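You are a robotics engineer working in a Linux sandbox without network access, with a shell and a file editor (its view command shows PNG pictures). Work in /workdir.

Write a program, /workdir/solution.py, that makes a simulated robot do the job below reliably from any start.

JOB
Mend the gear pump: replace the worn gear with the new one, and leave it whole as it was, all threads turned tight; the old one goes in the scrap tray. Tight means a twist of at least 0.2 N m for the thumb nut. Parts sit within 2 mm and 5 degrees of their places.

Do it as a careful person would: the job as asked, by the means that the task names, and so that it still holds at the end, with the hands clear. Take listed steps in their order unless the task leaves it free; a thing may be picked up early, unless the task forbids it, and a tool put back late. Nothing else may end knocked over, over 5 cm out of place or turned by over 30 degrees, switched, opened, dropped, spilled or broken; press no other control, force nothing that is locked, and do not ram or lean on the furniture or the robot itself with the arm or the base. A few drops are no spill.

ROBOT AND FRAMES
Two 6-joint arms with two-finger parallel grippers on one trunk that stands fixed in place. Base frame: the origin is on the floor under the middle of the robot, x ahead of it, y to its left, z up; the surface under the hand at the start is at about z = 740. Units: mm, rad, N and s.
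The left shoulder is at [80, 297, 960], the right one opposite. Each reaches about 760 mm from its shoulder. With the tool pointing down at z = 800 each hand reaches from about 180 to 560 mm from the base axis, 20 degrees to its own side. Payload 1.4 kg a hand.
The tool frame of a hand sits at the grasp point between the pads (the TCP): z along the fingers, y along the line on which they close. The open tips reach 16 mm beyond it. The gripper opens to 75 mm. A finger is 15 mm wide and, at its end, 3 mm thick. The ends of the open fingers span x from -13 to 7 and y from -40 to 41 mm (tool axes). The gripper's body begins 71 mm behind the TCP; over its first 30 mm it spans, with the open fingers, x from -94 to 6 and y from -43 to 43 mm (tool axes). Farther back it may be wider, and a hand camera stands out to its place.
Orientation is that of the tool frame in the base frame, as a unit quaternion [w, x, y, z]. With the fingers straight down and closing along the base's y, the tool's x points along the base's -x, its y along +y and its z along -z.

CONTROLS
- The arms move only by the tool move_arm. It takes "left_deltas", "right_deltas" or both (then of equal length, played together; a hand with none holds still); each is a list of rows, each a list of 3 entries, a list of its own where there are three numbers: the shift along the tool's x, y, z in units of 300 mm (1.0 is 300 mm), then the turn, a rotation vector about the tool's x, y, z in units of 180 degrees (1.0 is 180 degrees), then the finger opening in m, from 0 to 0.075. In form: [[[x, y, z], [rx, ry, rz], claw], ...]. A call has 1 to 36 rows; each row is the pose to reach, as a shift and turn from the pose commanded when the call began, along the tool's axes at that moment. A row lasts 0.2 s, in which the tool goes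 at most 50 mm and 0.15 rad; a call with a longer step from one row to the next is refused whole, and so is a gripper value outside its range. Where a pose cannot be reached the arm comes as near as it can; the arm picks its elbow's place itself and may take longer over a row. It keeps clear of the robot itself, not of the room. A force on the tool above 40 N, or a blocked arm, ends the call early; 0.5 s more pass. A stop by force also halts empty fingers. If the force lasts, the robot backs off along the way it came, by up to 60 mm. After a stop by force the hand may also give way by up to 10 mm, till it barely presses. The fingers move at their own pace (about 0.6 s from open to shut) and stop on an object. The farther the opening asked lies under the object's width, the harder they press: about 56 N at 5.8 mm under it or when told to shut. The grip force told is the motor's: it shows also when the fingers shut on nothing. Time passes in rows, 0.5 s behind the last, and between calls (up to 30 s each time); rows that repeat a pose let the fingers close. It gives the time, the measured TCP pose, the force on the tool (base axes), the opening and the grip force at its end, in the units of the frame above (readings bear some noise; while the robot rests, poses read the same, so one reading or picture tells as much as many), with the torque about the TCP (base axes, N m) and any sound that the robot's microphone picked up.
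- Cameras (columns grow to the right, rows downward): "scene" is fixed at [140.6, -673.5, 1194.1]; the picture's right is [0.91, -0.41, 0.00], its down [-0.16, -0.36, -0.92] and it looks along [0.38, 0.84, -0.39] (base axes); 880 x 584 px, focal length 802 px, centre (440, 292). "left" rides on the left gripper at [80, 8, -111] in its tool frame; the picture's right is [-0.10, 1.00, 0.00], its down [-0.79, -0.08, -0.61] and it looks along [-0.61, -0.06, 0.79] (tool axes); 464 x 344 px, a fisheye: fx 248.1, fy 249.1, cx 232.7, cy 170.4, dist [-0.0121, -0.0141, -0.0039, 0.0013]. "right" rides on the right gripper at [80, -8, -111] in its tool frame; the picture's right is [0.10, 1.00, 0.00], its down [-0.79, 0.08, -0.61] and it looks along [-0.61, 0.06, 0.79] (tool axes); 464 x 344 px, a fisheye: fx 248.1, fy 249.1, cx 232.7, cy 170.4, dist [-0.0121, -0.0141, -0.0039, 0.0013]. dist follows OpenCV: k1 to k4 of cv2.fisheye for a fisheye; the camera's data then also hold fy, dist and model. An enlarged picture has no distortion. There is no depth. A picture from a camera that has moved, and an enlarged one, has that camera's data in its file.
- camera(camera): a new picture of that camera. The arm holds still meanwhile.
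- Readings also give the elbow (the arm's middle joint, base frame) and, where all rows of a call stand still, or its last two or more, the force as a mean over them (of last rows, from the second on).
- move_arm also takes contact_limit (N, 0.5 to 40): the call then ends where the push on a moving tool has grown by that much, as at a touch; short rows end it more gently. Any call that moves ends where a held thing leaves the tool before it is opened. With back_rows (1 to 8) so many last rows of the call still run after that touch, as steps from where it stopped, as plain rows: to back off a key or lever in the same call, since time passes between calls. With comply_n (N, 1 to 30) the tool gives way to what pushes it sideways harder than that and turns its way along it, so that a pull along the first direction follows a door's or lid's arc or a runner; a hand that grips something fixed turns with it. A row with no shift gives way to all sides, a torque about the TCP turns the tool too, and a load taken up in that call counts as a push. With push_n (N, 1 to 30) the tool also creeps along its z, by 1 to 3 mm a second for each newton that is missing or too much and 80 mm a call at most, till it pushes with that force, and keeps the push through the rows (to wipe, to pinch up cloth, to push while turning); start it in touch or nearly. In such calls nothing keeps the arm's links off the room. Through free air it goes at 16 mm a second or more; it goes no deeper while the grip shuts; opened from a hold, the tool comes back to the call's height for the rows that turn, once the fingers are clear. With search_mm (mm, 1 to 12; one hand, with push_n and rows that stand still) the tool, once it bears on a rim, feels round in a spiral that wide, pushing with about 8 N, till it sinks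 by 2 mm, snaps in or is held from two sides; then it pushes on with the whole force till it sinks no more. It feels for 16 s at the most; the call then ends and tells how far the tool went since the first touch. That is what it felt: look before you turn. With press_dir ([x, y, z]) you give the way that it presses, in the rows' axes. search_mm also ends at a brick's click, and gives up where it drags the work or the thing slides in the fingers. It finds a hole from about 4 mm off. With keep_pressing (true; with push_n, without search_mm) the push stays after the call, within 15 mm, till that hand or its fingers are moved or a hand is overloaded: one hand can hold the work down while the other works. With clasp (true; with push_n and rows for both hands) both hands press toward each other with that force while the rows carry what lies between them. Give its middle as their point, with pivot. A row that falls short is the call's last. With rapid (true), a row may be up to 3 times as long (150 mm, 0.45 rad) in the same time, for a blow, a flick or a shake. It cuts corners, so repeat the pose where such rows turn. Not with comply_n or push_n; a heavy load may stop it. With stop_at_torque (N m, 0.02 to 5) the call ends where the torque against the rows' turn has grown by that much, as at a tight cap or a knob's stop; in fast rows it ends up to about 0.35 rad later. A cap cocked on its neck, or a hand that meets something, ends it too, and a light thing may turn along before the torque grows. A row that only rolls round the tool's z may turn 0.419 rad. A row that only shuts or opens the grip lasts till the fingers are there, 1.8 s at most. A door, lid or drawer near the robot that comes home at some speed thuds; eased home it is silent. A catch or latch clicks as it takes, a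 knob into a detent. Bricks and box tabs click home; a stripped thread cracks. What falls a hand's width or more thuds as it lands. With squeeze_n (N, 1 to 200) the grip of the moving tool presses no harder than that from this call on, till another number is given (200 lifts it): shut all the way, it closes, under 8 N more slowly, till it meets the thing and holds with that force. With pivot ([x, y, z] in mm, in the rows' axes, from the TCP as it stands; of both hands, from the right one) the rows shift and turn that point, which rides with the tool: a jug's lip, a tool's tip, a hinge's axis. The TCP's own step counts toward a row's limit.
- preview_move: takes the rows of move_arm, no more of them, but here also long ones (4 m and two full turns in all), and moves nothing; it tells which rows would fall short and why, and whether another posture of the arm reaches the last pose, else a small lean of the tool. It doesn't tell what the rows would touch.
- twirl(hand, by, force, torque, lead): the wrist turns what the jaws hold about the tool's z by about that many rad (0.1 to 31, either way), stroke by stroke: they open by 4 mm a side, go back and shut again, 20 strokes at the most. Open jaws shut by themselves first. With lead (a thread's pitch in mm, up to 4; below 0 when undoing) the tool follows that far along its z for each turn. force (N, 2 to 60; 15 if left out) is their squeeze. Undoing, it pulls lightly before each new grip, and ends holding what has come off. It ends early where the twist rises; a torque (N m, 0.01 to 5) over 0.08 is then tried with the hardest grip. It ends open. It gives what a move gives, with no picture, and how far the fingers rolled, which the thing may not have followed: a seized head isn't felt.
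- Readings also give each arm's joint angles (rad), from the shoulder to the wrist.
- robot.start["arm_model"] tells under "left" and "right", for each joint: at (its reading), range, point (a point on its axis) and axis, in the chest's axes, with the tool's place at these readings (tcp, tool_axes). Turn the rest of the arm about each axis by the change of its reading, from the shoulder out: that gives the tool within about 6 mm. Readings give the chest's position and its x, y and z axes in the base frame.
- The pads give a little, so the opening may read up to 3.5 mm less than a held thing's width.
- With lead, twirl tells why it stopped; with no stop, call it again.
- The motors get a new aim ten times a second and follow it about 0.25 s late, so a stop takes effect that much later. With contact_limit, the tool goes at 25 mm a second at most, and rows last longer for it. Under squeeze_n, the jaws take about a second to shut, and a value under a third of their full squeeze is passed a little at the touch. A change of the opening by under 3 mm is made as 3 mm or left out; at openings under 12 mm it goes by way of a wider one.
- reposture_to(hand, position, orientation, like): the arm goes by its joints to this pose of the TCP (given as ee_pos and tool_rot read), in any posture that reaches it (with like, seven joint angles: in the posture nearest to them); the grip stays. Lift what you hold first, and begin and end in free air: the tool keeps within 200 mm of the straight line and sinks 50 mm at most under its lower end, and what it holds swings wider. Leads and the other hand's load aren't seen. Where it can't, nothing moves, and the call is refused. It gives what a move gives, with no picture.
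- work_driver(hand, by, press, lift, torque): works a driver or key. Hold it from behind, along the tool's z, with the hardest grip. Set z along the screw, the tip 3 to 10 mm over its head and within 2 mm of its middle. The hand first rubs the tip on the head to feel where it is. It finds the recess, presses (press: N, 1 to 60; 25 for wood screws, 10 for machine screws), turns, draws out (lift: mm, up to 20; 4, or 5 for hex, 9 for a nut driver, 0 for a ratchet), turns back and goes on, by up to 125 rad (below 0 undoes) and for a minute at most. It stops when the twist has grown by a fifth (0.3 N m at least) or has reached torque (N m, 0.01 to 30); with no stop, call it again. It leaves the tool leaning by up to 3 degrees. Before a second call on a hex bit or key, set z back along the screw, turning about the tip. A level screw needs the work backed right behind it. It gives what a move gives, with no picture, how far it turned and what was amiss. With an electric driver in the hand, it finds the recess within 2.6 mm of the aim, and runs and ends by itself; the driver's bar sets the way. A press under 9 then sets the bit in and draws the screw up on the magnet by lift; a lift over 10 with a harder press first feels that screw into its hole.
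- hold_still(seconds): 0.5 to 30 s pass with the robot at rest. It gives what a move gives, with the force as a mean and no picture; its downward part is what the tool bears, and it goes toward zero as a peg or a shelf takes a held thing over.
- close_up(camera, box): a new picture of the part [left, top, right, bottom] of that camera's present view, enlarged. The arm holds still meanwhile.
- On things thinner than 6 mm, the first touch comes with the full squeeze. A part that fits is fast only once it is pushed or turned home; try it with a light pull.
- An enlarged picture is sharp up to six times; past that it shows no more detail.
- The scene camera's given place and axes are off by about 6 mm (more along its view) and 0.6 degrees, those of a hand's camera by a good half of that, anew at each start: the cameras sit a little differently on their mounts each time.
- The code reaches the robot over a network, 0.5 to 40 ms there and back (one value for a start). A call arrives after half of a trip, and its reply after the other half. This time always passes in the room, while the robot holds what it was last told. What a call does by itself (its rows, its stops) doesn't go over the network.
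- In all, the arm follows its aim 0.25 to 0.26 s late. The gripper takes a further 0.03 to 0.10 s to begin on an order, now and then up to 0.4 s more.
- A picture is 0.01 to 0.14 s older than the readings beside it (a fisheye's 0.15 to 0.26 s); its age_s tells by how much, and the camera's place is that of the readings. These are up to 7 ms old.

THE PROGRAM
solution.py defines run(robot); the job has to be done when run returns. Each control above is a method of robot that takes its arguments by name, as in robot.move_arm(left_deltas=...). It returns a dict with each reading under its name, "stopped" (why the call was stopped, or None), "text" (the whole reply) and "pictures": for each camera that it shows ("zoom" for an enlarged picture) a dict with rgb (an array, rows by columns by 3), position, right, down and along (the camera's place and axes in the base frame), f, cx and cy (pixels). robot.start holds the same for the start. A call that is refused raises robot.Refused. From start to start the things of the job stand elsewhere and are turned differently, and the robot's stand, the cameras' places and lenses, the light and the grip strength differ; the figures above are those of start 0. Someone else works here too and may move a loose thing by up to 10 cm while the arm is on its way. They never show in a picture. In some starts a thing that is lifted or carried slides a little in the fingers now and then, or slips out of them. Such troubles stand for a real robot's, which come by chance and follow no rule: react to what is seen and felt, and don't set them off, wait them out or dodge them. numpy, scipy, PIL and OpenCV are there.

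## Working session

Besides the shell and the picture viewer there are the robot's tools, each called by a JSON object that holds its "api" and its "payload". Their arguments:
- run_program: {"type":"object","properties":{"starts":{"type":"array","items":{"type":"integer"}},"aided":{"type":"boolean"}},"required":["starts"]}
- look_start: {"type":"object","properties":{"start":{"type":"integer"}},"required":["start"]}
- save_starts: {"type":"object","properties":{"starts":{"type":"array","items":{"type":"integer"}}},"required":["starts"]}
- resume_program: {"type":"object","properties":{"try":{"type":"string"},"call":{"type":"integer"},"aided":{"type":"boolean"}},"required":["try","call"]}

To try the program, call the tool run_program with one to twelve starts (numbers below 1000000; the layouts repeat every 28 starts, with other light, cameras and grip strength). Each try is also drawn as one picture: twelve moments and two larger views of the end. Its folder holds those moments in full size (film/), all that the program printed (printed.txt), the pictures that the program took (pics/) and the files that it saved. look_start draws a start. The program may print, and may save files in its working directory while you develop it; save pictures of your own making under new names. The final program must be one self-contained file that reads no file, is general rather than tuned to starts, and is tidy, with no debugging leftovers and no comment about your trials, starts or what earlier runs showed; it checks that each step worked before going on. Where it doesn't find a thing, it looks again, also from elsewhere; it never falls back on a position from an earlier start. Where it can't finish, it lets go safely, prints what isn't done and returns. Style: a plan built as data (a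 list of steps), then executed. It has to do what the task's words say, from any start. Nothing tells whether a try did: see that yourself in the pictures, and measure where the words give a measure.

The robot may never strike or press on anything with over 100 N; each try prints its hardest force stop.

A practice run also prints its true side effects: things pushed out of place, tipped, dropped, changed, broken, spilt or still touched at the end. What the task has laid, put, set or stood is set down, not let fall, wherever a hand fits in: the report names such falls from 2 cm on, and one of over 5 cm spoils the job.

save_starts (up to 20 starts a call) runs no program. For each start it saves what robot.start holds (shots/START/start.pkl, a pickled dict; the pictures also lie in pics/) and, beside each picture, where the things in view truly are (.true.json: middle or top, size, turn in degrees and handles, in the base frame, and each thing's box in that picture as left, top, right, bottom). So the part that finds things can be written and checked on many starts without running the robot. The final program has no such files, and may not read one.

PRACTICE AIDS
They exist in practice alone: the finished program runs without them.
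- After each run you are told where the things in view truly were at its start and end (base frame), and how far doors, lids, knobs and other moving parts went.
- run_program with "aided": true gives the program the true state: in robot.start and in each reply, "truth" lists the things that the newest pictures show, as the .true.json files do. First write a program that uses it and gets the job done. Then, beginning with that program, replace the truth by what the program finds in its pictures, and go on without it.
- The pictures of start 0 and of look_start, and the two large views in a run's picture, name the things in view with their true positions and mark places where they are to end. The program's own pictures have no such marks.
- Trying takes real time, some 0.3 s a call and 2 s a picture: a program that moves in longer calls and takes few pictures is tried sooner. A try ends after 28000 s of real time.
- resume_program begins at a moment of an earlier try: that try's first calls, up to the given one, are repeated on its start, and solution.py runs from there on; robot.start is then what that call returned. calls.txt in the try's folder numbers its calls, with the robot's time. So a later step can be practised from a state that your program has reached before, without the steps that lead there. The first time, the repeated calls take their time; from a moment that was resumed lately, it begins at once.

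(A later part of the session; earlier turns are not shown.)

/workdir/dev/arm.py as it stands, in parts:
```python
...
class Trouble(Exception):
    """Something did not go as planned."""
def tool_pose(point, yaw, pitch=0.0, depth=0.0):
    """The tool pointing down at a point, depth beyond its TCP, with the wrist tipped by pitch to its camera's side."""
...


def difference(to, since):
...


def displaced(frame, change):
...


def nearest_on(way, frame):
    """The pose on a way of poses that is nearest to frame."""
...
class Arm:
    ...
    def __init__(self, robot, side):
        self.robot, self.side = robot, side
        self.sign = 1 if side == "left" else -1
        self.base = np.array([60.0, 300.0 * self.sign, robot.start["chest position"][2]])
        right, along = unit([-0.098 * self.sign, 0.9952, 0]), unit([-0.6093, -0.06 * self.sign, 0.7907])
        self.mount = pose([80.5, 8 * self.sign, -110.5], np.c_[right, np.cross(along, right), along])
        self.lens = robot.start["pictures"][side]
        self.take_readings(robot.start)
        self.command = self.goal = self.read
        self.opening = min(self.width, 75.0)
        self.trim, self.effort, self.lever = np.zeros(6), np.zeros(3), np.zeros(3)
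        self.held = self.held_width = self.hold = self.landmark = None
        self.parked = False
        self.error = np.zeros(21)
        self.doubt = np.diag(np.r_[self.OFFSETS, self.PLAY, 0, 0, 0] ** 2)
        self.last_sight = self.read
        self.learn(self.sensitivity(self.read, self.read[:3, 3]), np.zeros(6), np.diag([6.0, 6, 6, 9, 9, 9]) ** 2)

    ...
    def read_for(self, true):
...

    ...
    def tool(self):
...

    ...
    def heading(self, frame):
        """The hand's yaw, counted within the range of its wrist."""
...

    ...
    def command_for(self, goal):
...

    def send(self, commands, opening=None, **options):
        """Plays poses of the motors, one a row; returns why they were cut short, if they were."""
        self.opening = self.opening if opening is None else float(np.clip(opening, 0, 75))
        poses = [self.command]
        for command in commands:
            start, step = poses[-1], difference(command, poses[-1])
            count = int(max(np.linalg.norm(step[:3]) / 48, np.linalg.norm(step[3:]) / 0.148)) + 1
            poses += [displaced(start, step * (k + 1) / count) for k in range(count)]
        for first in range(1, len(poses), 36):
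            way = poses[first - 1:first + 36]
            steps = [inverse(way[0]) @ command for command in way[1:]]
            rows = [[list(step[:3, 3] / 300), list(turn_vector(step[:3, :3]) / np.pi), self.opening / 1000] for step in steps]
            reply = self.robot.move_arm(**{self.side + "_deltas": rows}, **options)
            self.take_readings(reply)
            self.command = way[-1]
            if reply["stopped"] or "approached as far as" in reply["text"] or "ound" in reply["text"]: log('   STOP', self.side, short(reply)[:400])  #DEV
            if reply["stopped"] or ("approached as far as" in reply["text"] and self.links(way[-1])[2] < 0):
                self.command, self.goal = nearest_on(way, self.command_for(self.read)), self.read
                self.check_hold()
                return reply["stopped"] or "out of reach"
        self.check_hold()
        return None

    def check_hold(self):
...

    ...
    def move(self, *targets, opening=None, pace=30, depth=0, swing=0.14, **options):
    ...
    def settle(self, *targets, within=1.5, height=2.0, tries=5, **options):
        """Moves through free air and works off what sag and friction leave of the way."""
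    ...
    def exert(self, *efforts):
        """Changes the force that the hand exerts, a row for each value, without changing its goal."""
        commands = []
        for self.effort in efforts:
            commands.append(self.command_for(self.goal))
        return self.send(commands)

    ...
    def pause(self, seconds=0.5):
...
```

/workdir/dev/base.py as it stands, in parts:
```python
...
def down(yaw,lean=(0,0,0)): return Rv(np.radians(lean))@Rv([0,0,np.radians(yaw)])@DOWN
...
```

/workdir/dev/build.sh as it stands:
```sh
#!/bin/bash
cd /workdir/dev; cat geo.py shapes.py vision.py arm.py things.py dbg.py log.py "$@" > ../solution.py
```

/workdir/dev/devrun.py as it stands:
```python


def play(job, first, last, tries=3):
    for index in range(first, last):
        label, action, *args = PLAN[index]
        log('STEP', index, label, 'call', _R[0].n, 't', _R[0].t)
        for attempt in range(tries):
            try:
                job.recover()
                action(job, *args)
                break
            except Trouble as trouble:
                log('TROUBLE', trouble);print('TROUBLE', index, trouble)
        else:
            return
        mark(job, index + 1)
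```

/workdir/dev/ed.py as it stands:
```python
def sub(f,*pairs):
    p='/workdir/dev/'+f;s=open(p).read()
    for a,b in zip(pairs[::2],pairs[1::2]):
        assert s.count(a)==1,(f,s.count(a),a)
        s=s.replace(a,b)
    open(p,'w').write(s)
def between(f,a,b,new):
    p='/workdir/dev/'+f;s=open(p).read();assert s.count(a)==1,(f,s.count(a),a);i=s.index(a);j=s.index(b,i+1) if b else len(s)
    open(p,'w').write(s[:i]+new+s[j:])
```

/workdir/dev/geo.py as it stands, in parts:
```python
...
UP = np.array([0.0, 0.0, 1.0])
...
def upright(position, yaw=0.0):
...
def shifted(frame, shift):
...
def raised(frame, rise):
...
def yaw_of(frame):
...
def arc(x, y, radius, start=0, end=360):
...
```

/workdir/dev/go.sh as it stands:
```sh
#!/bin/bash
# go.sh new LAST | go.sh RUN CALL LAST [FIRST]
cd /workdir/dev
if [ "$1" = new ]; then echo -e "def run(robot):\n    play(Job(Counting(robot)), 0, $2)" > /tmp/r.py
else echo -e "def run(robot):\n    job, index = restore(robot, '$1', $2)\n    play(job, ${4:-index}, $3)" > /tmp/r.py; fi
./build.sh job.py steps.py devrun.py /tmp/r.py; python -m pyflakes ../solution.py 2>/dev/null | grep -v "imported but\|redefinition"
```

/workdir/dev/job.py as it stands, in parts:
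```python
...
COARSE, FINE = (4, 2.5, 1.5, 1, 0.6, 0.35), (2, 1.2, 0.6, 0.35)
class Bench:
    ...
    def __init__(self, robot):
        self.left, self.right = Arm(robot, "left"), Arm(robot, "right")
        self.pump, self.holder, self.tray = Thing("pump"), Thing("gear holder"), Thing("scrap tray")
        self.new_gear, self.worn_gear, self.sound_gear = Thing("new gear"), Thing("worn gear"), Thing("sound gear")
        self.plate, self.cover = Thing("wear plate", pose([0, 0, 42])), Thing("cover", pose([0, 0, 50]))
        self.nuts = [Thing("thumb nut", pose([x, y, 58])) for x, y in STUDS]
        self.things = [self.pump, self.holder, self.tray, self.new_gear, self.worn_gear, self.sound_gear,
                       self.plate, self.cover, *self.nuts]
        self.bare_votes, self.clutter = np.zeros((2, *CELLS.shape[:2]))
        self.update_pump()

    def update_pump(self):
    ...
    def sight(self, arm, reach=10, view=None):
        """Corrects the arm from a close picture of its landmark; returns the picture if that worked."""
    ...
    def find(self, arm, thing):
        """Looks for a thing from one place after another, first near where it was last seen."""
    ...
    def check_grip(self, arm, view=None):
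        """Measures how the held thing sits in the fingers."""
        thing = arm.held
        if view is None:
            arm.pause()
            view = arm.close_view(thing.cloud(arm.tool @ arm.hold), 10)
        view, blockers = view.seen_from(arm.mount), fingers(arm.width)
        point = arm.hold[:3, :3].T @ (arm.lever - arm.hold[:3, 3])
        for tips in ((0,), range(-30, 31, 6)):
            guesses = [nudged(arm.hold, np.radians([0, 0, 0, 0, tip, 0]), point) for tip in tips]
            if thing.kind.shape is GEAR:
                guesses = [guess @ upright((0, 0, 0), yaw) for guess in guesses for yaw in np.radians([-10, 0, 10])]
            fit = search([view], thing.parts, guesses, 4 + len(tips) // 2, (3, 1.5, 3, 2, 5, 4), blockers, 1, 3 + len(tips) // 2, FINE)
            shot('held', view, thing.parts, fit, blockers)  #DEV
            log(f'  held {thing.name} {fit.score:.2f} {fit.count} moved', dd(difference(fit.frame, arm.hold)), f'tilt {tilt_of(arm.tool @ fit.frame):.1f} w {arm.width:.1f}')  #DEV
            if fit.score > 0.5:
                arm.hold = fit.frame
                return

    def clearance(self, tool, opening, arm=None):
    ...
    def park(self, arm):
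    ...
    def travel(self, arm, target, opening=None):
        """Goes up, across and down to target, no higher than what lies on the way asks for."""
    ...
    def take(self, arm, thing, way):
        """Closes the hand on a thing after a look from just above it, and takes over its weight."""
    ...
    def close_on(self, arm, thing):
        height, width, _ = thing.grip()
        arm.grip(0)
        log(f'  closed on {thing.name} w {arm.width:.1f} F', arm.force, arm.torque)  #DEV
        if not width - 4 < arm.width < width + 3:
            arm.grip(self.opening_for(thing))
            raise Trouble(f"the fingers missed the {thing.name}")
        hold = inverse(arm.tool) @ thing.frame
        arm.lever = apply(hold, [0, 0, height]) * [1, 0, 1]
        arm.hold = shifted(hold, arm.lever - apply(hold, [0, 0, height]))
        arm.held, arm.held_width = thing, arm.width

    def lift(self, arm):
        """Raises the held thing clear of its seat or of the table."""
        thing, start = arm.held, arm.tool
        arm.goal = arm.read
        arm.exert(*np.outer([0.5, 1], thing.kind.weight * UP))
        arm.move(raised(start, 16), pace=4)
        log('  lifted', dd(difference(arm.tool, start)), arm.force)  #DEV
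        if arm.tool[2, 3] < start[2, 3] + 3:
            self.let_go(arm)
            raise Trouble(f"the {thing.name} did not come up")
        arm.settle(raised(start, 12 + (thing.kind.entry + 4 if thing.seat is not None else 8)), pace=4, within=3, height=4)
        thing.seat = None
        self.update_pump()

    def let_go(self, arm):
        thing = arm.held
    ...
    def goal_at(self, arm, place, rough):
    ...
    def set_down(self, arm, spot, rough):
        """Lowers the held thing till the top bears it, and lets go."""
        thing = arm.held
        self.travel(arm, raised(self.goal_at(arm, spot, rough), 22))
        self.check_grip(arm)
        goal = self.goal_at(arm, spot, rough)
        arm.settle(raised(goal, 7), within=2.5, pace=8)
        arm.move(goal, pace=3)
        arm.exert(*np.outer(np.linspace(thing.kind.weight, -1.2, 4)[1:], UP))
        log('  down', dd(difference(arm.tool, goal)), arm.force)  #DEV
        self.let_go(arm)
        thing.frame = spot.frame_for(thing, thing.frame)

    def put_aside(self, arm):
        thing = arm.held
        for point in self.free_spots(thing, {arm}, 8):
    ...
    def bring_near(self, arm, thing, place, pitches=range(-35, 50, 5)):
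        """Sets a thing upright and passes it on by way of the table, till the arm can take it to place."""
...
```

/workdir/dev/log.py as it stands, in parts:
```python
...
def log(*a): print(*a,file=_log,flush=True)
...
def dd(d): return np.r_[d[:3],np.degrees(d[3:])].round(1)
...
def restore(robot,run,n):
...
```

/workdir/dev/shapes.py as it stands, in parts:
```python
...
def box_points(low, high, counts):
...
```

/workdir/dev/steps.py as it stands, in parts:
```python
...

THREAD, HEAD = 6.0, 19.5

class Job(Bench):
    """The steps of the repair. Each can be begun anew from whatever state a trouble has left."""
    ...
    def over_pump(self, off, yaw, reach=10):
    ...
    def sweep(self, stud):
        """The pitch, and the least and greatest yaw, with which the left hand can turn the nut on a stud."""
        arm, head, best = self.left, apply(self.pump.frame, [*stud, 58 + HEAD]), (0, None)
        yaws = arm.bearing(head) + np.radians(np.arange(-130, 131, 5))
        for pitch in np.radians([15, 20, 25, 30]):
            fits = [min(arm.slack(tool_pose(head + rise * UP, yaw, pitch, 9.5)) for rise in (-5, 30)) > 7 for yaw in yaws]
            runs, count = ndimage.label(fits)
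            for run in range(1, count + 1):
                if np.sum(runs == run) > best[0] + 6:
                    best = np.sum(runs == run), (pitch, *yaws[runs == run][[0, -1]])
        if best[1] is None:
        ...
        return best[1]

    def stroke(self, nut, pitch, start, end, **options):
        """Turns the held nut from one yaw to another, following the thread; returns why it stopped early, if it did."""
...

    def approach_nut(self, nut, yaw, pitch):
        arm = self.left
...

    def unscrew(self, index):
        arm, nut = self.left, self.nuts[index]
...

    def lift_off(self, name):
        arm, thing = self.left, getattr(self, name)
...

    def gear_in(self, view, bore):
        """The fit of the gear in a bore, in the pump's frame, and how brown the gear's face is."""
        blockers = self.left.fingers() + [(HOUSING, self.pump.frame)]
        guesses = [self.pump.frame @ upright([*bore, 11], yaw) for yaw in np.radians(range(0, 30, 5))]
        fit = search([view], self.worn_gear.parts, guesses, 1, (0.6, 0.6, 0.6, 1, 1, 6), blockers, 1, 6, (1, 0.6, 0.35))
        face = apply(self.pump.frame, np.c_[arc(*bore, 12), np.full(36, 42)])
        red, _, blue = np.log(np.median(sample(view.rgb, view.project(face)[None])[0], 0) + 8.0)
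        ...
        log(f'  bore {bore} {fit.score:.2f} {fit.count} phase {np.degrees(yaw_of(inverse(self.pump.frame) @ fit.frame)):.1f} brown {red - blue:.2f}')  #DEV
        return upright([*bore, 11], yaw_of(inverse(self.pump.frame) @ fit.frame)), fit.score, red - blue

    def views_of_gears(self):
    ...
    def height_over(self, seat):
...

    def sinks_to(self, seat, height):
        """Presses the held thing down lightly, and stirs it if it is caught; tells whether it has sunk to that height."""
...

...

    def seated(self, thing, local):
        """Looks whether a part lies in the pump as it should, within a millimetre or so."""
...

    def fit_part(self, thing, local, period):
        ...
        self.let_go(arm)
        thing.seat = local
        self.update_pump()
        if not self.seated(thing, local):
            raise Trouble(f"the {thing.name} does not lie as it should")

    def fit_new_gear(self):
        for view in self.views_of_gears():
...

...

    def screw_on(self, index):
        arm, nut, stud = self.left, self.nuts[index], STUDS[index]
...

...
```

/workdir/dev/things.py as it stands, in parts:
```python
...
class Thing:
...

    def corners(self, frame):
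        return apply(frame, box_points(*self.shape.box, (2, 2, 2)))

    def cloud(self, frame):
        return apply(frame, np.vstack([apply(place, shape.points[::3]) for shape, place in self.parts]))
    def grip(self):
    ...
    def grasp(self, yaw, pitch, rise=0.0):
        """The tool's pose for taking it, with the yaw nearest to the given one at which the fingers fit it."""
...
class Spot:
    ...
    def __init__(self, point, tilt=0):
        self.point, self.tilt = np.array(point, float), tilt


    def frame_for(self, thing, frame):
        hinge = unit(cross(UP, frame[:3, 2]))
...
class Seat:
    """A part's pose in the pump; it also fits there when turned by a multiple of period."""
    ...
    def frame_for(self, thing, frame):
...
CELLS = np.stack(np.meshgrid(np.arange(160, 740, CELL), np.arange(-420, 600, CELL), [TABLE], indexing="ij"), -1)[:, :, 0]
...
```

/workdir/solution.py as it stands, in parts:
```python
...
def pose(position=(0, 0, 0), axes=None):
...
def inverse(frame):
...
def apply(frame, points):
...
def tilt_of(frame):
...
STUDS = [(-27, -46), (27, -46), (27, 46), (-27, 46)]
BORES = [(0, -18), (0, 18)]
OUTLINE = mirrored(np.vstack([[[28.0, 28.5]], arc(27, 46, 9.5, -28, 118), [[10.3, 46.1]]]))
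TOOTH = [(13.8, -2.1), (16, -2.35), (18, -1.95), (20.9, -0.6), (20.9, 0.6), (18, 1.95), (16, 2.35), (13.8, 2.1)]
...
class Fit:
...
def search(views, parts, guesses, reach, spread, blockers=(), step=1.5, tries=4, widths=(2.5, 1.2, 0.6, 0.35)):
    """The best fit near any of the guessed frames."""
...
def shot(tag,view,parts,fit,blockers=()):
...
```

```bash
cd /workdir/dev; python - <<'EOF'
from ed import *
between('steps.py','    def sinks_to(self, seat, height):','    def seated(self, thing, local):','''    def line_up(self, seat, rough):
        """Brings the held thing just over its seat by sight; returns the tool's pose for the thing seated."""
        arm, entry = self.left, self.left.held.kind.entry
        for count in range(5):
            self.sight(arm)
            self.check_grip(arm)
            goal = self.goal_at(arm, seat, rough)
            miss = difference(seat.frame_for(arm.held, arm.tool @ arm.hold), arm.tool @ arm.hold)
            log('  line up', dd(miss))  #DEV
            off = np.linalg.norm(miss[:2]) + 25 * abs(miss[5])
            if count == 4 or (off < 0.7 + 0.2 * count and np.linalg.norm(miss[3:5]) < 0.03 and -miss[2] < entry + 6):
                return goal
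            if off > 3:
                arm.settle(raised(goal, max(-miss[2], entry + 4)), pace=6)
            arm.settle(raised(goal, entry + 3.5), pace=6, within=0.6, height=1.2)

    def slide_in(self, seat, goal, end):
        """Lowers the held thing in short steps, against its drift, and stirs it where it catches; tells if it got down."""
        arm, kind = self.left, self.left.held.kind
        stalls, push = 0, 0.0
        while stalls < 9 and self.height_over(seat) > end + 1.5:
            height = self.height_over(seat)
            entered = height < kind.entry - 2.5
            if entered:
                goal = shifted(goal, (arm.tool[:3, 3] - goal[:3, 3]) * [0.5, 0.5, 0])
            arm.goal = arm.read_for(raised(goal, max(end, height - (4 if entered else 2))))
            stir = arc(0, 0, 0.25 * stalls)[::4] * (-1) ** stalls if stalls > 2 else []
            arm.exert(*[[x, y, kind.weight - push] for x, y in [*stir, (0, 0), (0, 0)]])
            miss = difference(arm.goal, arm.read)
            arm.trim += miss * [0.5, 0.5, 0, 0.5, 0.5, 0.5] * (not entered)
            sank = height - self.height_over(seat)
            log(f'  slide stalls {stalls} push {push:.1f} height {self.height_over(seat):.1f}', dd(-miss), arm.force)  #DEV
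            stalls += sank < 0.7
            push = min(push + 0.5, 1.5 + entered) if sank < 0.7 else max(push - 0.3 * (sank > 3), 0)
        return self.height_over(seat) <= end + 1.5

    def insert(self, seat, rough, end):
        """Lets the held thing slide into its seat, down to the height end over it."""
        arm, thing = self.left, self.left.held
        self.travel(arm, raised(self.goal_at(arm, seat, rough), seat.hover))
        for _ in range(6):
            goal = self.line_up(seat, rough)
            trim = arm.trim.copy()
            if self.slide_in(seat, goal, end):
                return
            arm.trim, arm.effort = trim, thing.kind.weight * UP
            arm.settle(raised(goal, thing.kind.entry + 6), pace=4, within=2, height=3)
        raise Trouble(f"the {thing.name} does not go into its place")

''')
sub('arm.py','''        for self.effort in efforts:
            commands.append''','''        for self.effort in np.array(efforts, float):
            commands.append''',
'''                self.command, self.goal = nearest_on(way, self.command_for(self.read)), self.read
''','''                reset = "the commanded pose is now the measured one" in reply["text"]
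                self.command, self.goal = self.read if reset else nearest_on(way, self.command_for(self.read)), self.read
''')
sub('job.py','''                arm.hold = fit.frame
                return
''','''                change = difference(fit.frame, arm.hold)
                slight = np.linalg.norm(change[:3]) + 30 * np.linalg.norm(change[3:]) < 2.5
                arm.hold = displaced(arm.hold, change / 2) if slight and arm.hold_seen else fit.frame
                arm.hold_seen = True
                return
''',
'arm.held, arm.held_width = thing, arm.width','arm.held, arm.held_width, arm.hold_seen = thing, arm.width, False')
sub('arm.py','self.parked = False','self.parked = self.hold_seen = False')
EOF
cat > /tmp/r.py <<'EOF'
def run(robot):
    job, index = restore(robot, '018_start0', 393)
    arm, gear = job.left, job.new_gear
    for view in job.views_of_gears():
        job.sound_gear.seat, score, _ = job.gear_in(view, job.sound_gear.seat[:2, 3]); break
    sound = job.sound_gear.seat
    seat = Seat(job.pump, upright([0, -sound[1, 3], 11], np.pi / 12 - yaw_of(sound)), np.pi / 6)
    way = job.bring_near(arm, gear, seat, range(0, 35, 5))
    job.take(arm, gear, way)
    rng = np.random.default_rng(1)
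    for k in range(7):
        log('TRIAL', k)
        job.insert(seat, way.goal, 0)
        arm.effort = gear.kind.weight * UP
        arm.goal = arm.read
        arm.settle(raised(arm.tool, 30), pace=4, within=3, height=4)
        arm.move(raised(arm.tool, 30))
        arm.move(shifted(arm.tool, np.r_[rng.normal(0, 20, 2), 10]))
        view = job.sight(arm)
        job.gear_in(view, sound[:2, 3])
    job.insert(seat, way.goal, 0)
    job.let_go(arm)
EOF
./build.sh job.py steps.py devrun.py /tmp/r.py
```

```text
(no output)
```

{"api": "resume_program", "payload": {"try": "018_start0", "call": 393}}

```text
start 0: the program ran to its end; ended at 1124 s after 297 calls; force stops 0; side effects: none; picture: runs/020_start0/film.png
truly, at the start (base frame, mm): new gear middle [500.0, 56.0, 768.0], turned -120.0 degrees; beige wear plate middle [438.0, 230.0, 786.0], turned -90.0 degrees; pump cover middle [438.0, 230.0, 801.0], turned -90.0 degrees; thumb nut middle [411.0, 276.0, 810.0], turned -90.0 degrees; thumb nut middle [465.0, 276.0, 810.0], turned -90.0 degrees; thumb nut middle [411.0, 184.0, 810.0], turned -90.0 degrees; thumb nut middle [465.0, 184.0, 810.0], turned -90.0 degrees; scrap top [538.0, -150.0, 744.0], turned -90.0 degrees; gear holder middle [418.0, 10.0, 749.0], turned -90.0 degrees; scrap tray middle [538.0, -150.0, 754.0], turned -90.0 degrees; leaflet middle [685.0, 147.0, 873.0], turned -90.0 degrees
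truly, at the end (base frame, mm): steel gear middle [438.0, 248.0, 778.0], turned -91.0 degrees; new gear middle [438.0, 212.0, 778.0], turned -104.0 degrees; beige wear plate middle [309.0, 75.0, 744.0], turned -45.0 degrees; pump cover middle [385.0, 520.0, 751.0], turned 30.0 degrees; thumb nut middle [415.0, 424.0, 752.0], turned -144.0 degrees; thumb nut middle [371.0, 377.0, 752.0], turned -145.0 degrees; thumb nut middle [345.0, 436.0, 752.0], turned -116.0 degrees; thumb nut middle [453.0, 372.0, 752.0], turned -143.0 degrees; worn gear middle [538.0, -150.0, 772.0], turned -136.0 degrees; scrap top [538.0, -150.0, 744.0], turned -90.0 degrees; gear holder middle [418.0, 10.0, 749.0], turned -90.0 degrees; leaflet middle [685.0, 147.0, 873.0], turned -90.0 degrees; green lead middle [359.0, -488.0, 743.0]; green plug middle [477.0, -462.0, 747.0], turned -90.0 degrees; green plug middle [477.0, -514.0, 747.0], turned -90.0 degrees; yellow plug middle [474.0, -566.0, 747.0], turned -90.0 degrees
```

```bash
cd /workdir/dev; grep -v "settle\|sight\|held" ../runs/020_start0/log.txt | cut -c1-120
```

```text
  bore [  0. -18.] 0.65 207 phase 29.5 brown 0.10
  direct new gear cost 1.18 [-30.02  15.  ]
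  look new gear True 0.68 282/279 at [498.78  54.75 743.03] tilt 1 yaw 29
  look new gear True 0.72 281/279 at [499.46  56.29 743.43] tilt 1 yaw 29
  closed on new gear w 11.1 F [ 2.3 -1.8  0.4] [0.02 0.02 0.02]
  lifted [ 0.6  0.4 14.7 -0.   0.5  0.1] [ 0.  -0.5 -2.5]
TRIAL 0
  line up [ -1.3   2.7 -72.3   0.5  -1.1   0.7]
  line up [  0.6  -1.1 -23.4   0.1  -0.1  -0.2]
  line up [ -1.4  -1.3 -23.9  -0.4   0.8  -0.7]
  line up [ -0.2   0.5 -23.7  -0.2   0.1  -0.1]
  slide stalls 0 push 0.0 height 22.1 [ 0.1 -0.2  0.4  0.1  0.1 -0.2] [-2.3  0.6 -1.1]
  slide stalls 0 push 0.0 height 21.8 [ 1.1 -0.3  1.7  0.1  0.  -0.2] [-0.5  0.8 -1.7]
  slide stalls 1 push 0.5 height 19.9 [-0.1 -0.1  0.1  0.1  0.  -0.2] [ 0.5 -0.4 -1. ]
  slide stalls 1 push 0.5 height 18.9 [-0.1 -0.4  1.   0.1 -0.1 -0.2] [ 0.3 -0.9 -1.1]
  slide stalls 1 push 0.5 height 18.2 [ 0.1  0.   1.3  0.1  0.  -0.2] [-1.  -0.1 -1.1]
  slide stalls 2 push 1.0 height 14.8 [-0.5  0.1 -1.4  0.1  0.  -0. ] [ 2.3 -0.9 -0.8]
  slide stalls 2 push 0.7 height 11.4 [ 0.3 -0.3  0.6 -0.   0.  -0.2] [ 2.  -0.3  0. ]
  slide stalls 2 push 0.4 height 8.0 [ 0.3  0.1  0.6  0.1  0.1 -0.2] [-0.5 -0.1 -1.3]
  slide stalls 2 push 0.1 height 5.7 [ 0.3 -0.2  1.7  0.1  0.1 -0.2] [ 0.6 -0.1 -1.2]
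  slide stalls 2 push 0.1 height 3.1 [ 0.2  0.1  1.5  0.1  0.1 -0. ] [ 0.4 -0.6 -2.1]
  slide stalls 2 push 0.1 height 0.9 [-0.4 -0.9  0.9  0.2  0.3 -0.3] [-5.8  1.  -0.7]
  bore [  0. -18.] 0.58 244 phase -0.5 brown 0.16
TRIAL 1
  line up [ -1.8  -0.6 -70.8   0.7  -0.6   0.7]
  line up [  1.3  -0.2 -22.8   0.2  -0.1  -0.3]
  line up [  0.4   0.3 -22.4   0.1  -0.2   0.1]
  slide stalls 0 push 0.0 height 20.7 [ 0.4  0.   0.3 -0.1  0.2 -0.1] [-2.   1.1 -1.7]
  slide stalls 0 push 0.0 height 20.2 [ 2.  -0.4  1.5  0.3 -0.4 -0.1] [0.9 0.  0. ]
  slide stalls 1 push 0.5 height 20.1 [ 2.  -0.1  1.9  0.2 -0.3 -0. ] [1.  0.2 1.1]
  slide stalls 2 push 1.0 height 20.0 [ 1.8 -0.4  1.9  0.2 -0.3 -0.1] [0.  0.7 1.9]
  slide stalls 3 push 1.5 height 19.9 [ 1.5 -0.3  1.9  0.1 -0.5 -0. ] [0.2 0.5 1.3]
  slide stalls 4 push 1.5 height 20.1 [ 1.9  1.   2.2 -0.  -0.3  0.4] [ 4.7 -1.2 -0.6]
  slide stalls 5 push 1.5 height 20.0 [ 1.2 -0.7  1.9  0.1 -0.5  0.1] [-1.3 -0.1 -0.7]
  slide stalls 6 push 1.5 height 18.5 [-1.2 -0.1  0.5  0.2  0.2 -0.1] [-4.4  1.3 -0.3]
  slide stalls 6 push 1.5 height 14.1 [-0.6  0.  -2.4  0.1  0.2 -0. ] [ 2.1  0.2 -1.6]
  slide stalls 6 push 1.2 height 8.5 [-0.3  0.  -1.6 -0.   0.1 -0.1] [ 1.5 -0.7 -1.1]
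  slide stalls 6 push 0.9 height 2.9 [-0.1 -0.2 -1.5  0.  -0.1  0.1] [ 1.8 -0.1 -1.5]
  slide stalls 6 push 0.6 height 0.2 [ 0.3  0.4  0.2  0.1 -0.   0.1] [ 0.1 -0.1 -1. ]
  bore [  0. -18.] 0.67 243 phase -0.9 brown 0.06
TRIAL 2
  line up [  2.    2.6 -69.7   0.1  -0.8   0.5]
  line up [ -0.2  -0.1 -22.9   0.1   0.1   0.1]
  slide stalls 0 push 0.0 height 21.1 [-0.8  0.6  0.2 -0.1  0.1 -0.1] [-1.  -0.3 -1.3]
  slide stalls 0 push 0.0 height 19.7 [-0.9  0.5  0.6 -0.1  0.1 -0.2] [-0.4  0.1 -1.2]
  slide stalls 0 push 0.0 height 18.2 [-0.2  0.   0.5  0.   0.  -0.2] [ 0.7 -0.3 -0.6]
  slide stalls 0 push 0.0 height 17.1 [-0.3 -0.4  0.9  0.   0.  -0.2] [ 0.  -0.7 -1. ]
  slide stalls 0 push 0.0 height 13.3 [-0.1 -0.1  0.2  0.   0.  -0.2] [ 0.9 -0.5 -0.2]
  slide stalls 0 push 0.0 height 10.3 [-0.  -0.4  1.   0.   0.  -0.2] [-0.5  0.1 -1.2]
  slide stalls 0 push 0.0 height 7.4 [ 0.2  0.1  1.1 -0.1  0.  -0.2] [ 0.2 -0.2 -0.5]
  slide stalls 0 push 0.0 height 4.0 [-0.1 -0.2  0.6 -0.1  0.  -0.2] [ 0.8 -0.1 -1.1]
  slide stalls 0 push 0.0 height 0.3 [-0.  -0.5  0.3 -0.   0.  -0.3] [-0.3  0.2 -0.8]
  bore [  0. -18.] 0.56 246 phase -0.9 brown 0.14
TRIAL 3
  line up [ -1.7  -2.4 -67.7  -0.2  -0.7   0.3]
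  line up [  0.3  -0.5 -22.5  -0.4   0.4  -0.7]
  line up [ -0.4   0.  -23.4  -0.6   0.3  -0.4]
  slide stalls 0 push 0.0 height 22.5 [ 0.3 -0.7  1.1  0.1 -0.2 -0. ] [-1.4 -0.2 -1.7]
  slide stalls 0 push 0.0 height 21.4 [ 0.5 -0.3  0.9  0.2 -0.1  0.1] [-2.7 -0.5 -4.5]
  slide stalls 0 push 0.0 height 19.8 [-0.  -0.6  0.4  0.2  0.2 -0. ] [-0.2 -0.3 -1.8]
  slide stalls 0 push 0.0 height 19.3 [ 0.3 -0.2  1.5  0.2  0.1  0.1] [-0.4 -0.3 -0.6]
  slide stalls 1 push 0.5 height 17.7 [0.2 0.  0.4 0.2 0.1 0.1] [-0.6 -0.3 -0.4]
  slide stalls 1 push 0.5 height 15.7 [-0.2  0.5  0.1 -0.3  0.1  0.1] [ 0.7 -1.3 -0.7]
  slide stalls 1 push 0.5 height 12.5 [ 0.   0.4  0.8 -0.3  0.1  0.1] [ 0.7  0.  -0.9]
  slide stalls 1 push 0.2 height 10.9 [-0.1  0.1  2.4 -0.1 -0.  -0.1] [ 0.7  0.2 -1.5]
  slide stalls 1 push 0.2 height 8.6 [ 0.5  0.1  1.7 -0.1 -0.  -0.1] [-0.4 -0.1 -1.2]
  slide stalls 1 push 0.2 height 6.6 [ 0.1 -0.1  2.  -0.1 -0.  -0.1] [ 0.1 -0.6 -0.9]
  slide stalls 1 push 0.2 height 4.1 [ 0.2 -0.   1.5 -0.1 -0.  -0.1] [ 0.2 -0.7 -1.2]
  slide stalls 1 push 0.2 height 1.3 [ 0.3 -0.   1.2 -0.1 -0.  -0.1] [ 0.5 -0.4 -1.6]
  bore [  0. -18.] 0.62 209 phase 29.5 brown 0.10
TRIAL 4
  line up [ -0.7  -1.6 -72.3   0.6  -0.1   1. ]
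  line up [  0.4  -0.1 -23.8  -0.1   0.5  -0.5]
  slide stalls 0 push 0.0 height 21.1 [-0.3  0.3 -0.7  0.2  0.1  0.3] [-1.4  1.1 -1.8]
  slide stalls 0 push 0.0 height 19.2 [0.2 0.6 0.1 0.2 0.2 0.2] [-0.9 -0.1 -2.1]
  slide stalls 0 push 0.0 height 18.3 [ 0.4 -0.2  1.1  0.1  0.1  0.3] [-1.1  0.8 -2.3]
  slide stalls 0 push 0.0 height 16.6 [ 0.5  0.1  0.3 -0.   0.  -0.1] [ 0.3 -1.1 -1.3]
  slide stalls 0 push 0.0 height 14.2 [ 0.2 -0.1  1.6 -0.  -0.1 -0.1] [ 0.1 -0.5 -1.1]
  slide stalls 0 push 0.0 height 12.1 [-0.  -0.3  1.9 -0.  -0.1 -0.2] [ 0.4  0.7 -1.8]
  slide stalls 0 push 0.0 height 10.0 [-0.1 -0.5  1.9 -0.  -0.1 -0.2] [-0.4 -1.  -1.2]
  slide stalls 0 push 0.0 height 7.1 [ 0.3 -0.3  1.1 -0.   0.  -0.2] [-0.7  0.3 -0.9]
  slide stalls 0 push 0.0 height 4.8 [-0.2 -0.2  1.7 -0.   0.  -0.2] [-0.2 -1.7 -0.7]
  slide stalls 0 push 0.0 height 2.1 [ 0.1  0.1  1.3 -0.   0.  -0.2] [-0.7  0.  -0.9]
  slide stalls 0 push 0.0 height 1.8 [-0.   0.1  1.8  0.   0.  -0.3] [ 0.8  1.  -0.9]
  slide stalls 1 push 0.5 height 0.4 [-0.6  0.   0.4 -0.  -0.1 -0.2] [ 1.3 -0.4 -0.5]
  bore [  0. -18.] 0.54 220 phase 29.2 brown 0.10
TRIAL 5
  line up [ -2.4  -0.2 -68.4  -0.1  -0.1   0.4]
  line up [  1.2   0.1 -23.4   0.6  -0.1   4.2]
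  line up [ -0.5  -0.2 -22.5  -0.4   0.2  -0.1]
  slide stalls 0 push 0.0 height 19.3 [-0.3  0.8 -1.2  0.4  0.   0. ] [-5.   1.1 -2.2]
  slide stalls 0 push 0.0 height 18.0 [ 0.1 -0.1  0.7  0.3  0.   0. ] [ 3.9 -1.2 -2.2]
  slide stalls 0 push 0.0 height 16.9 [0.2 0.3 0.9 0.4 0.  0.1] [-0.4 -0.6 -1.1]
  slide stalls 0 push 0.0 height 13.7 [-0.  -0.2  0.9 -0.   0.2  0.1] [ 0.9 -0.2 -1.3]
  slide stalls 0 push 0.0 height 9.9 [ 0.2  0.1  0.2 -0.   0.1  0.1] [ 0.1  0.2 -0.7]
  slide stalls 0 push 0.0 height 6.4 [ 0.4  0.4  0.5 -0.1  0.2  0.2] [-0.8  0.1 -1.2]
  slide stalls 0 push 0.0 height 2.9 [ 0.   0.2  0.5 -0.1  0.2  0.2] [ 0.4  0.4 -1.3]
  slide stalls 0 push 0.0 height 0.7 [-0.1  0.2  0.7 -0.1  0.2  0.2] [-0.5 -0.8 -1.1]
  bore [  0. -18.] 0.58 234 phase -1.2 brown 0.12
TRIAL 6
  line up [  0.1  -2.3 -72.    0.3  -0.2  -0.1]
  line up [  0.6   0.5 -22.8   0.    0.2   1.6]
  line up [  0.5   0.5 -22.6   0.    0.1   1. ]
  line up [ -0.2   0.1 -23.4  -0.1   0.1   0.5]
  slide stalls 0 push 0.0 height 21.8 [-0.1 -0.3  0.4  0.3 -0.1 -0.1] [-1.4  0.2 -1.4]
  slide stalls 0 push 0.0 height 21.3 [ 1.3 -0.3  1.5  0.1 -0.3  0. ] [-0.1  0.7 -0.7]
  slide stalls 1 push 0.5 height 20.4 [ 1.   0.1  1.1  0.1 -0.2  0. ] [ 0.5 -0.1 -0.7]
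  slide stalls 1 push 0.5 height 19.5 [0.  0.4 1.1 0.1 0.  0.2] [ 0.3 -1.1 -0.5]
  slide stalls 1 push 0.5 height 19.4 [-0.1  0.3  1.9  0.1  0.   0.2] [0.5 0.3 0.4]
  slide stalls 2 push 1.0 height 17.3 [-0.7 -0.  -0.1 -0.3  0.3  0.1] [ 0.9 -0.6 -0.5]
  slide stalls 2 push 1.0 height 12.8 [-0.2 -0.1 -0.5 -0.3  0.3  0.1] [ 0.3  0.2 -0.9]
  slide stalls 2 push 0.7 height 9.2 [ 0.6  0.   0.4 -0.3  0.4  0.1] [-0.5 -0.2 -0.8]
  slide stalls 2 push 0.4 height 4.4 [ 0.1  0.  -0.8 -0.3  0.3  0.1] [ 1.  -0.2 -1.3]
  slide stalls 2 push 0.1 height 2.3 [ 0.1 -0.1  1.9 -0.3  0.2  0.1] [-0.4  0.7 -1. ]
  slide stalls 2 push 0.1 height 1.1 [ 0.  -0.   1.1 -0.3  0.3  0.1] [-0.9 -1.1 -0.5]
  bore [  0. -18.] 0.61 225 phase 28.9 brown 0.10
  line up [  0.2   2.5 -73.    0.4  -0.2   0.5]
  line up [  0.2   0.5 -23.6  -0.    0.    0.4]
  slide stalls 0 push 0.0 height 21.1 [-0.6  0.1 -0.5  0.3  0.2 -0.3] [-0.4 -0.9 -1.1]
  slide stalls 0 push 0.0 height 19.0 [-0.4  0.4 -0.1  0.3  0.1 -0.3] [-2.3 -0.3 -0.6]
  slide stalls 0 push 0.0 height 16.1 [-0.2  0.3 -0.9  0.   0.1 -0.1] [ 0.3  0.3 -1. ]
  slide stalls 0 push 0.0 height 12.0 [-0.2  0.3 -0.  -0.1  0.1 -0.1] [ 0.  -0.5 -1. ]
  slide stalls 0 push 0.0 height 9.5 [ 0.2 -0.2  1.5 -0.2 -0.  -0.1] [ 0.2 -0.2 -1. ]
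  slide stalls 0 push 0.0 height 4.1 [-0.1 -0.  -1.4 -0.2 -0.1  0. ] [ 0.7 -0.4 -1.1]
  slide stalls 0 push 0.0 height 0.6 [-0.1 -0.   0.5 -0.3 -0.3  0. ] [ 0.  -0.4 -0.3]
```

```bash
cd /workdir/dev; python - <<'EOF'
from ed import *
between('steps.py','    def unscrew(self, index):','    def lift_off(self, name):','''    def regrip(self, nut, yaw, pitch):
        arm = self.left
        arm.held, arm.effort = None, np.zeros(3)
        arm.grip(36)
        arm.move(nut.grasp(yaw, pitch), depth=9.5)
        self.close_on(arm, nut)

    def unscrew(self, index):
        arm, nut = self.left, self.nuts[index]
        if nut.seat is not None:
            pitch, low, high = self.sweep(STUDS[index])
            log('sweep', np.degrees([pitch, low, high]))  #DEV
            self.grip_nut(nut, low, pitch)
            for _ in range(int(2.2 * THREAD * 2 * np.pi / (high - low))):
                start = arm.tool
                arm.effort = 3.5 * UP * (nut.seat[2, 3] > NUT_SEAT + THREAD / 2)
                self.stroke(nut, pitch, low, high)
                log(f'  stroke z {nut.seat[2, 3]:.1f} rose {arm.tool[2, 3] - start[2, 3]:.1f}', dd(difference(arm.tool, arm.aim)), arm.force, arm.torque)  #DEV
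                if arm.tool[2, 3] - start[2, 3] > 5:
                    break
                nut.seat[2, 3] = min(nut.seat[2, 3], NUT_SEAT + THREAD)
                self.regrip(nut, low, pitch)
            else:
                raise Trouble("a thumb nut does not come off")
            arm.effort = nut.kind.weight * UP
            arm.settle(nut.grasp(high, pitch, 18), pace=4, within=3, height=4)
            nut.seat = None
            self.update_pump()
            self.put_aside(arm)
        if nut.lost:
            self.find(arm, nut)

''')
between('steps.py','    def approach_nut(self, nut, yaw, pitch):','    def regrip(','''    def grip_nut(self, nut, yaw, pitch):
        arm = self.left
        self.travel(arm, nut.grasp(yaw, pitch, 32), 75)
        if self.sight(arm) is None:
            raise Trouble("the pump was not seen well")
        arm.settle(nut.grasp(yaw, pitch, 18), opening=36, within=2.5, height=4)
        arm.settle(nut.grasp(yaw, pitch), pace=8, height=1.2)
        self.close_on(arm, nut)

''')
between('steps.py','    def seated(self, thing, local):','    def fit_new_gear(self):','''    def check_seat(self, thing, local):
        """Looks whether a part lies in the pump as it should; if not, notes how it lies."""
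        thing.seat = None
        self.update_pump()
        best = Fit(None)
        for off, yaw in (((-50, 0, 110), 0), ((-40, 50, 110), -0.9), ((-40, -50, 110), 0.9)):
            thing.seat = local
            self.update_pump()
            view = self.over_pump(off, yaw)
            if view is not None:
                guesses = [self.pump.frame @ raised(local, rise) for rise in (0, 4, 9, 15, 22)]
                blockers = self.blockers(self.left, thing)
                fit = search([view], thing.parts, guesses, 2, (0.7, 0.7, 3, 2, 2, 4), blockers, 1, 8, FINE)
                shot('seated', view, thing.parts, fit, blockers)  #DEV
                fit.frame = inverse(self.pump.frame) @ fit.frame
                log(f'  seated {thing.name} {fit.score:.2f} {fit.count}', dd(difference(fit.frame, local)))  #DEV
                if fit.score > 0.42 and abs(fit.frame[2, 3] - local[2, 3]) < 2 and tilt_of(fit.frame) < 3:
                    return
                best = max(best, fit, key=lambda item: item.score)
        thing.seat, thing.lost = (best.frame, False) if best.score > 0.42 else (None, True)
        self.update_pump()
        raise Trouble(f"the {thing.name} does not lie as it should")

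    def fit_part(self, thing, local, period):
        arm, seat = self.left, Seat(self.pump, local, period)
        way = self.bring_near(arm, thing, seat, range(0, 35, 5))
        self.take(arm, thing, way)
        self.insert(seat, way.goal, 0)
        arm.exert(-2 * UP)
        log(f'  home {self.height_over(seat):.1f}')  #DEV
        self.let_go(arm)
        self.check_seat(thing, local)

'''.replace('''        thing.seat = None
        self.update_pump()
        best = Fit(None)
''','''        best, thing.seat = Fit(None), local
        self.update_pump()
''').replace('''            thing.seat = local
            self.update_pump()
            view =''','''            view ='''))
between('steps.py','    def screw_on(self, index):',None,'''    def has_caught(self):
        """Tries the held nut with a light pull."""
        arm = self.left
        before = arm.tool[2, 3]
        arm.exert(3.5 * UP, 3.5 * UP)
        rise = arm.tool[2, 3] - before
        log(f'  pull rose {rise:.1f}')  #DEV
        if rise > 3.5:
            arm.exert(*np.outer([2, 1, 0, -1, -2, -2.5], UP))
        else:
            arm.exert(np.zeros(3))
        return rise <= 3.5

    def start_nut(self, index):
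        """Sets a nut on its stud and turns it till its thread has caught."""
        arm, nut = self.left, self.nuts[index]
        pitch, low, high = self.sweep(STUDS[index])
        seat = Seat(self.pump, pose([*STUDS[index], NUT_SEAT]), 0)
        self.take(arm, nut, self.bring_near(arm, nut, seat, [np.degrees(pitch)]))
        self.insert(seat, tool_pose(seat.point + HEAD * UP, high, pitch, 9.5), THREAD)
        for _ in range(4):
            nut.seat, arm.effort = raised(seat.local, THREAD), -2.5 * UP
            self.update_pump()
            self.stroke(nut, pitch, high, low, stop_at_torque=0.25)
            if self.has_caught():
                return self.regrip(nut, high, pitch)
            if self.height_over(seat) > THREAD + 3:
                break
            self.regrip(nut, high, pitch)
        nut.seat = None
        self.update_pump()
        raise Trouble("the thread of a thumb nut does not catch")

    def screw_on(self, index):
        """Runs a nut down its stud till it meets the cover."""
        arm, nut = self.left, self.nuts[index]
        pitch, low, high = self.sweep(STUDS[index])
        if nut.seat is None:
            self.start_nut(index)
        else:
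            self.grip_nut(nut, high, pitch)
        stops = 0
        while nut.seat[2, 3] > NUT_SEAT - 3:
            arm.effort = -2 * UP
            stops = stops + 1 if self.stroke(nut, pitch, high, low, stop_at_torque=0.25) else 0
            log(f'  stroke z {nut.seat[2, 3]:.1f} tool {arm.tool[2, 3]:.1f}', dd(difference(arm.tool, arm.aim)), arm.force, arm.torque, stops)  #DEV
            if stops and nut.seat[2, 3] < NUT_SEAT + 0.4 * stops + 0.1:
                self.let_go(arm)
                nut.seat[2, 3] = NUT_SEAT
                return self.update_pump()
            if stops == 3:
                break
            self.regrip(nut, high, pitch)
        self.let_go(arm)
        nut.seat[2, 3] = NUT_SEAT + THREAD / 3
        self.unscrew(index)
        raise Trouble("a thumb nut does not run down as it should")

    def tighten(self, index):
        """Turns a nut on in small steps, till the twist is well over what is asked for, friction of the joints included."""
        arm, nut = self.left, self.nuts[index]
        pitch, low, high = self.sweep(STUDS[index])
        first = min(high, (low + high) / 2 + 0.7)
        self.grip_nut(nut, first, pitch)
        for _ in range(4):
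            yaw, twists = first, [0, 0]
            while yaw > max(low + 0.1, first - 2):
                yaw -= np.clip(TIGHT - twists[-1], 0.15, 0.4) / 2.5
                arm.move(nut.grasp(yaw, pitch), depth=9.5)
                lag = arm.heading(arm.tool) - yaw
                twists.append((arm.torque[2] + 10 * lag) / 2)
                log(f'  twist {np.degrees(first - yaw):.0f} {twists[-1]:.2f} lag {np.degrees(lag):.1f}', arm.torque, arm.force, arm.width)  #DEV
                if min(twists[-2:]) > TIGHT:
                    return self.let_go(arm)
            self.regrip(nut, first, pitch)
        raise Trouble("a thumb nut does not get tight")

    def clear_hands(self):
        for arm in (self.left, self.right):
            self.park(arm)

    def recover(self):
        """Sets down what a hand still holds."""
        for arm in (self.left, self.right):
            if arm.held and arm.held.seat is not None:
                self.let_go(arm)
            elif arm.held:
                self.put_aside(arm)


CROSSWISE = (0, 2, 1, 3)
PLAN = [
    ("get the hands ready", Job.ready_hands),
    ("find the pump", Job.find_pump),
    ("find the new gear, the tray and free places", Job.survey),
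    ("stand the new gear up within reach", Job.lay_out_new_gear),
    *[(f"take off thumb nut {index + 1}", Job.unscrew, index) for index in range(4)],
    ("take off the cover", Job.lift_off, "cover"),
    ("take off the wear plate", Job.lift_off, "plate"),
    ("tell the worn gear from the sound one", Job.tell_gears_apart),
    ("take out the worn gear", Job.take_out_worn_gear),
    ("put the worn gear in the scrap tray", Job.scrap_worn_gear),
    ("fit the new gear", Job.fit_new_gear),
    ("put the wear plate back", Job.put_back, "plate", PLATE_SEAT),
    ("put the cover back", Job.put_back, "cover", COVER_SEAT),
    *[(f"screw on thumb nut {index + 1}", Job.screw_on, index) for index in CROSSWISE],
    *[(f"tighten thumb nut {index + 1}", Job.tighten, index) for index in CROSSWISE],
    ("take the hands clear", Job.clear_hands),
]
''')
sub('steps.py','THREAD, HEAD = 6.0, 19.5','THREAD, HEAD, TIGHT = 6.0, 19.5, 0.45','[*stud, 58 + HEAD]','[*stud, NUT_SEAT + HEAD]',
 'upright([*bore, 11], yaw) for','upright([*bore, GEAR_SEAT], yaw) for','np.full(36, 42)','np.full(36, PLATE_SEAT)','return upright([*bore, 11],','return upright([*bore, GEAR_SEAT],','-sound[1, 3], 11]','-sound[1, 3], GEAR_SEAT]')
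sub('shapes.py','BORES = [(0, -18), (0, 18)]','BORES = [(0, -18), (0, 18)]\nGEAR_SEAT, PLATE_SEAT, COVER_SEAT, NUT_SEAT = 11, 42, 50, 58')
sub('job.py','pose([0, 0, 42])','pose([0, 0, PLATE_SEAT])','pose([0, 0, 50])','pose([0, 0, COVER_SEAT])','pose([x, y, 58])','pose([x, y, NUT_SEAT])',
'''        log('  down', dd(difference(arm.tool, goal)), arm.force)  #DEV
''','''        log('  down', dd(difference(arm.tool, goal)), arm.force)  #DEV
        if arm.tool[2, 3] > goal[2, 3] + 12:
            self.bare_votes[np.linalg.norm((CELLS - spot.point)[..., :2], axis=-1) < thing.shape.radius] = -1
            arm.exert(thing.kind.weight * UP)
            raise Trouble(f"something lies where the {thing.name} was to go")
''')
sub('arm.py','''                self.check_hold()
                return reply["stopped"] or "out of reach"
''','''                if reply["stopped"] and "torque grew" not in reply["stopped"]:
                    self.pause(1)
                    raise Trouble(f"the {self.side} arm {reply['stopped']}")
                self.check_hold()
                return reply["stopped"] or "out of reach"
''')
sub('things.py','''    def corners(self, frame):
        return apply(frame, box_points(*self.shape.box, (2, 2, 2)))

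''','','''float), tilt


    def frame_for''','''float), tilt

    def frame_for''')
sub('devrun.py','tries=3','tries=4',"except Trouble as trouble:","except (Trouble, job.left.robot.Refused) as trouble:")
EOF
grep -n "approach_nut" *.py; ./go.sh 018_start0 621 25; sed -i 's/    job, index = restore(robot, \(.*\))$/    job, index = restore(robot, \1); job.left.hold_seen = job.right.hold_seen = False/' ../solution.py; tail -3 ../solution.py
```

```text
def run(robot):
    job, index = restore(robot, '018_start0', 621); job.left.hold_seen = job.right.hold_seen = False
    play(job, index, 25)
Traceback (most recent call last):
  File "<stdin>", line 198, in <module>
  File "/workdir/dev/ed.py", line 4, in sub
    assert s.count(a)==1,(f,s.count(a),a)
           ^^^^^^^^^^^^^
AssertionError: ('shapes.py', 0, 'BORES = [(0, -18), (0, 18)]')
```

{"api": "resume_program", "payload": {"try": "018_start0", "call": 621}}

```text
start 0: the program crashed; ended at 1081 s after 0 calls; force stops 0; side effects: none; picture: runs/021_start0/film.png
truly, at the start (base frame, mm): new gear middle [500.0, 56.0, 768.0], turned -120.0 degrees; beige wear plate middle [438.0, 230.0, 786.0], turned -90.0 degrees; pump cover middle [438.0, 230.0, 801.0], turned -90.0 degrees; thumb nut middle [411.0, 276.0, 810.0], turned -90.0 degrees; thumb nut middle [465.0, 276.0, 810.0], turned -90.0 degrees; thumb nut middle [411.0, 184.0, 810.0], turned -90.0 degrees; thumb nut middle [465.0, 184.0, 810.0], turned -90.0 degrees; scrap top [538.0, -150.0, 744.0], turned -90.0 degrees; gear holder middle [418.0, 10.0, 749.0], turned -90.0 degrees; scrap tray middle [538.0, -150.0, 754.0], turned -90.0 degrees; leaflet middle [685.0, 147.0, 873.0], turned -90.0 degrees
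truly, at the end (base frame, mm): steel gear middle [438.0, 248.0, 778.0], turned -91.0 degrees; new gear middle [438.0, 212.0, 778.0], turned -104.0 degrees; beige wear plate middle [438.0, 230.0, 786.0], turned -90.0 degrees; pump cover middle [438.0, 230.0, 801.0], turned -90.0 degrees; thumb nut middle [415.0, 424.0, 752.0], turned -144.0 degrees; thumb nut middle [371.0, 377.0, 752.0], turned -145.0 degrees; thumb nut middle [345.0, 436.0, 752.0], turned -116.0 degrees; thumb nut middle [453.0, 372.0, 752.0], turned -143.0 degrees; worn gear middle [538.0, -150.0, 772.0], turned -136.0 degrees; scrap top [538.0, -150.0, 744.0], turned -90.0 degrees; gear holder middle [418.0, 10.0, 749.0], turned -90.0 degrees; green lead middle [359.0, -488.0, 743.0]; leaflet middle [685.0, 147.0, 873.0], turned -90.0 degrees; green plug middle [477.0, -462.0, 747.0], turned -90.0 degrees; green plug middle [477.0, -514.0, 747.0], turned -90.0 degrees; yellow plug middle [474.0, -566.0, 747.0], turned -90.0 degrees
Traceback (most recent call last):
  File "solution.py", line 1731, in <module>
    ("put the wear plate back", Job.put_back, "plate", PLATE_SEAT),
                                                       ^^^^^^^^^^
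NameError: name 'PLATE_SEAT' is not defined
```

```bash
cd /workdir/dev; grep -v "settle\|sight\|held\|closed\|look" ../runs/021_start0/log.txt | cut -c1-130 | awk '/STEP 17/{s=1} /STEP 20/{s=0} !s || /STOP|TROUBLE|pull/'
```

```text
(no output)
```

```bash
cd /workdir/dev; grep -n "^BORES" *.py; python - <<'EOF'
from ed import *
import subprocess
f=subprocess.getoutput('grep -l "^BORES" *.py').strip()
sub(f,'BORES = [(0, -18), (0, 18)]','BORES = [(0, -18), (0, 18)]\nGEAR_SEAT, PLATE_SEAT, COVER_SEAT, NUT_SEAT = 11, 42, 50, 58')
sub('job.py','pose([0, 0, 42])','pose([0, 0, PLATE_SEAT])','pose([0, 0, 50])','pose([0, 0, COVER_SEAT])','pose([x, y, 58])','pose([x, y, NUT_SEAT])',
'''        log('  down', dd(difference(arm.tool, goal)), arm.force)  #DEV
''','''        log('  down', dd(difference(arm.tool, goal)), arm.force)  #DEV
        if arm.tool[2, 3] > goal[2, 3] + 12:
            self.bare_votes[np.linalg.norm((CELLS - spot.point)[..., :2], axis=-1) < thing.shape.radius] = -1
            arm.exert(thing.kind.weight * UP)
            raise Trouble(f"something lies where the {thing.name} was to go")
''')
sub('arm.py','''                self.check_hold()
                return reply["stopped"] or "out of reach"
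''','''                if reply["stopped"] and "torque grew" not in reply["stopped"]:
                    self.pause(1)
                    raise Trouble(f"the {self.side} arm {reply['stopped']}")
                self.check_hold()
                return reply["stopped"] or "out of reach"
''')
sub('things.py','''    def corners(self, frame):
        return apply(frame, box_points(*self.shape.box, (2, 2, 2)))

''','','''float), tilt


    def frame_for''','''float), tilt

    def frame_for''')
sub('devrun.py','tries=3','tries=4',"except Trouble as trouble:","except (Trouble, job.left.robot.Refused) as trouble:")
EOF
./go.sh 018_start0 621 25; sed -i 's/    job, index = restore(robot, \(.*\))$/    job, index = restore(robot, \1); job.left.hold_seen = job.right.hold_seen = False/' ../solution.py; tail -3 ../solution.py; cd /tmp; python -c "
import runpy; runpy.run_path('/workdir/solution.py')" && echo ok
```

```text
geo.py:169:BORES = [(0, -18), (0, 18)]
def run(robot):
    job, index = restore(robot, '018_start0', 621); job.left.hold_seen = job.right.hold_seen = False
    play(job, index, 25)
ok
```

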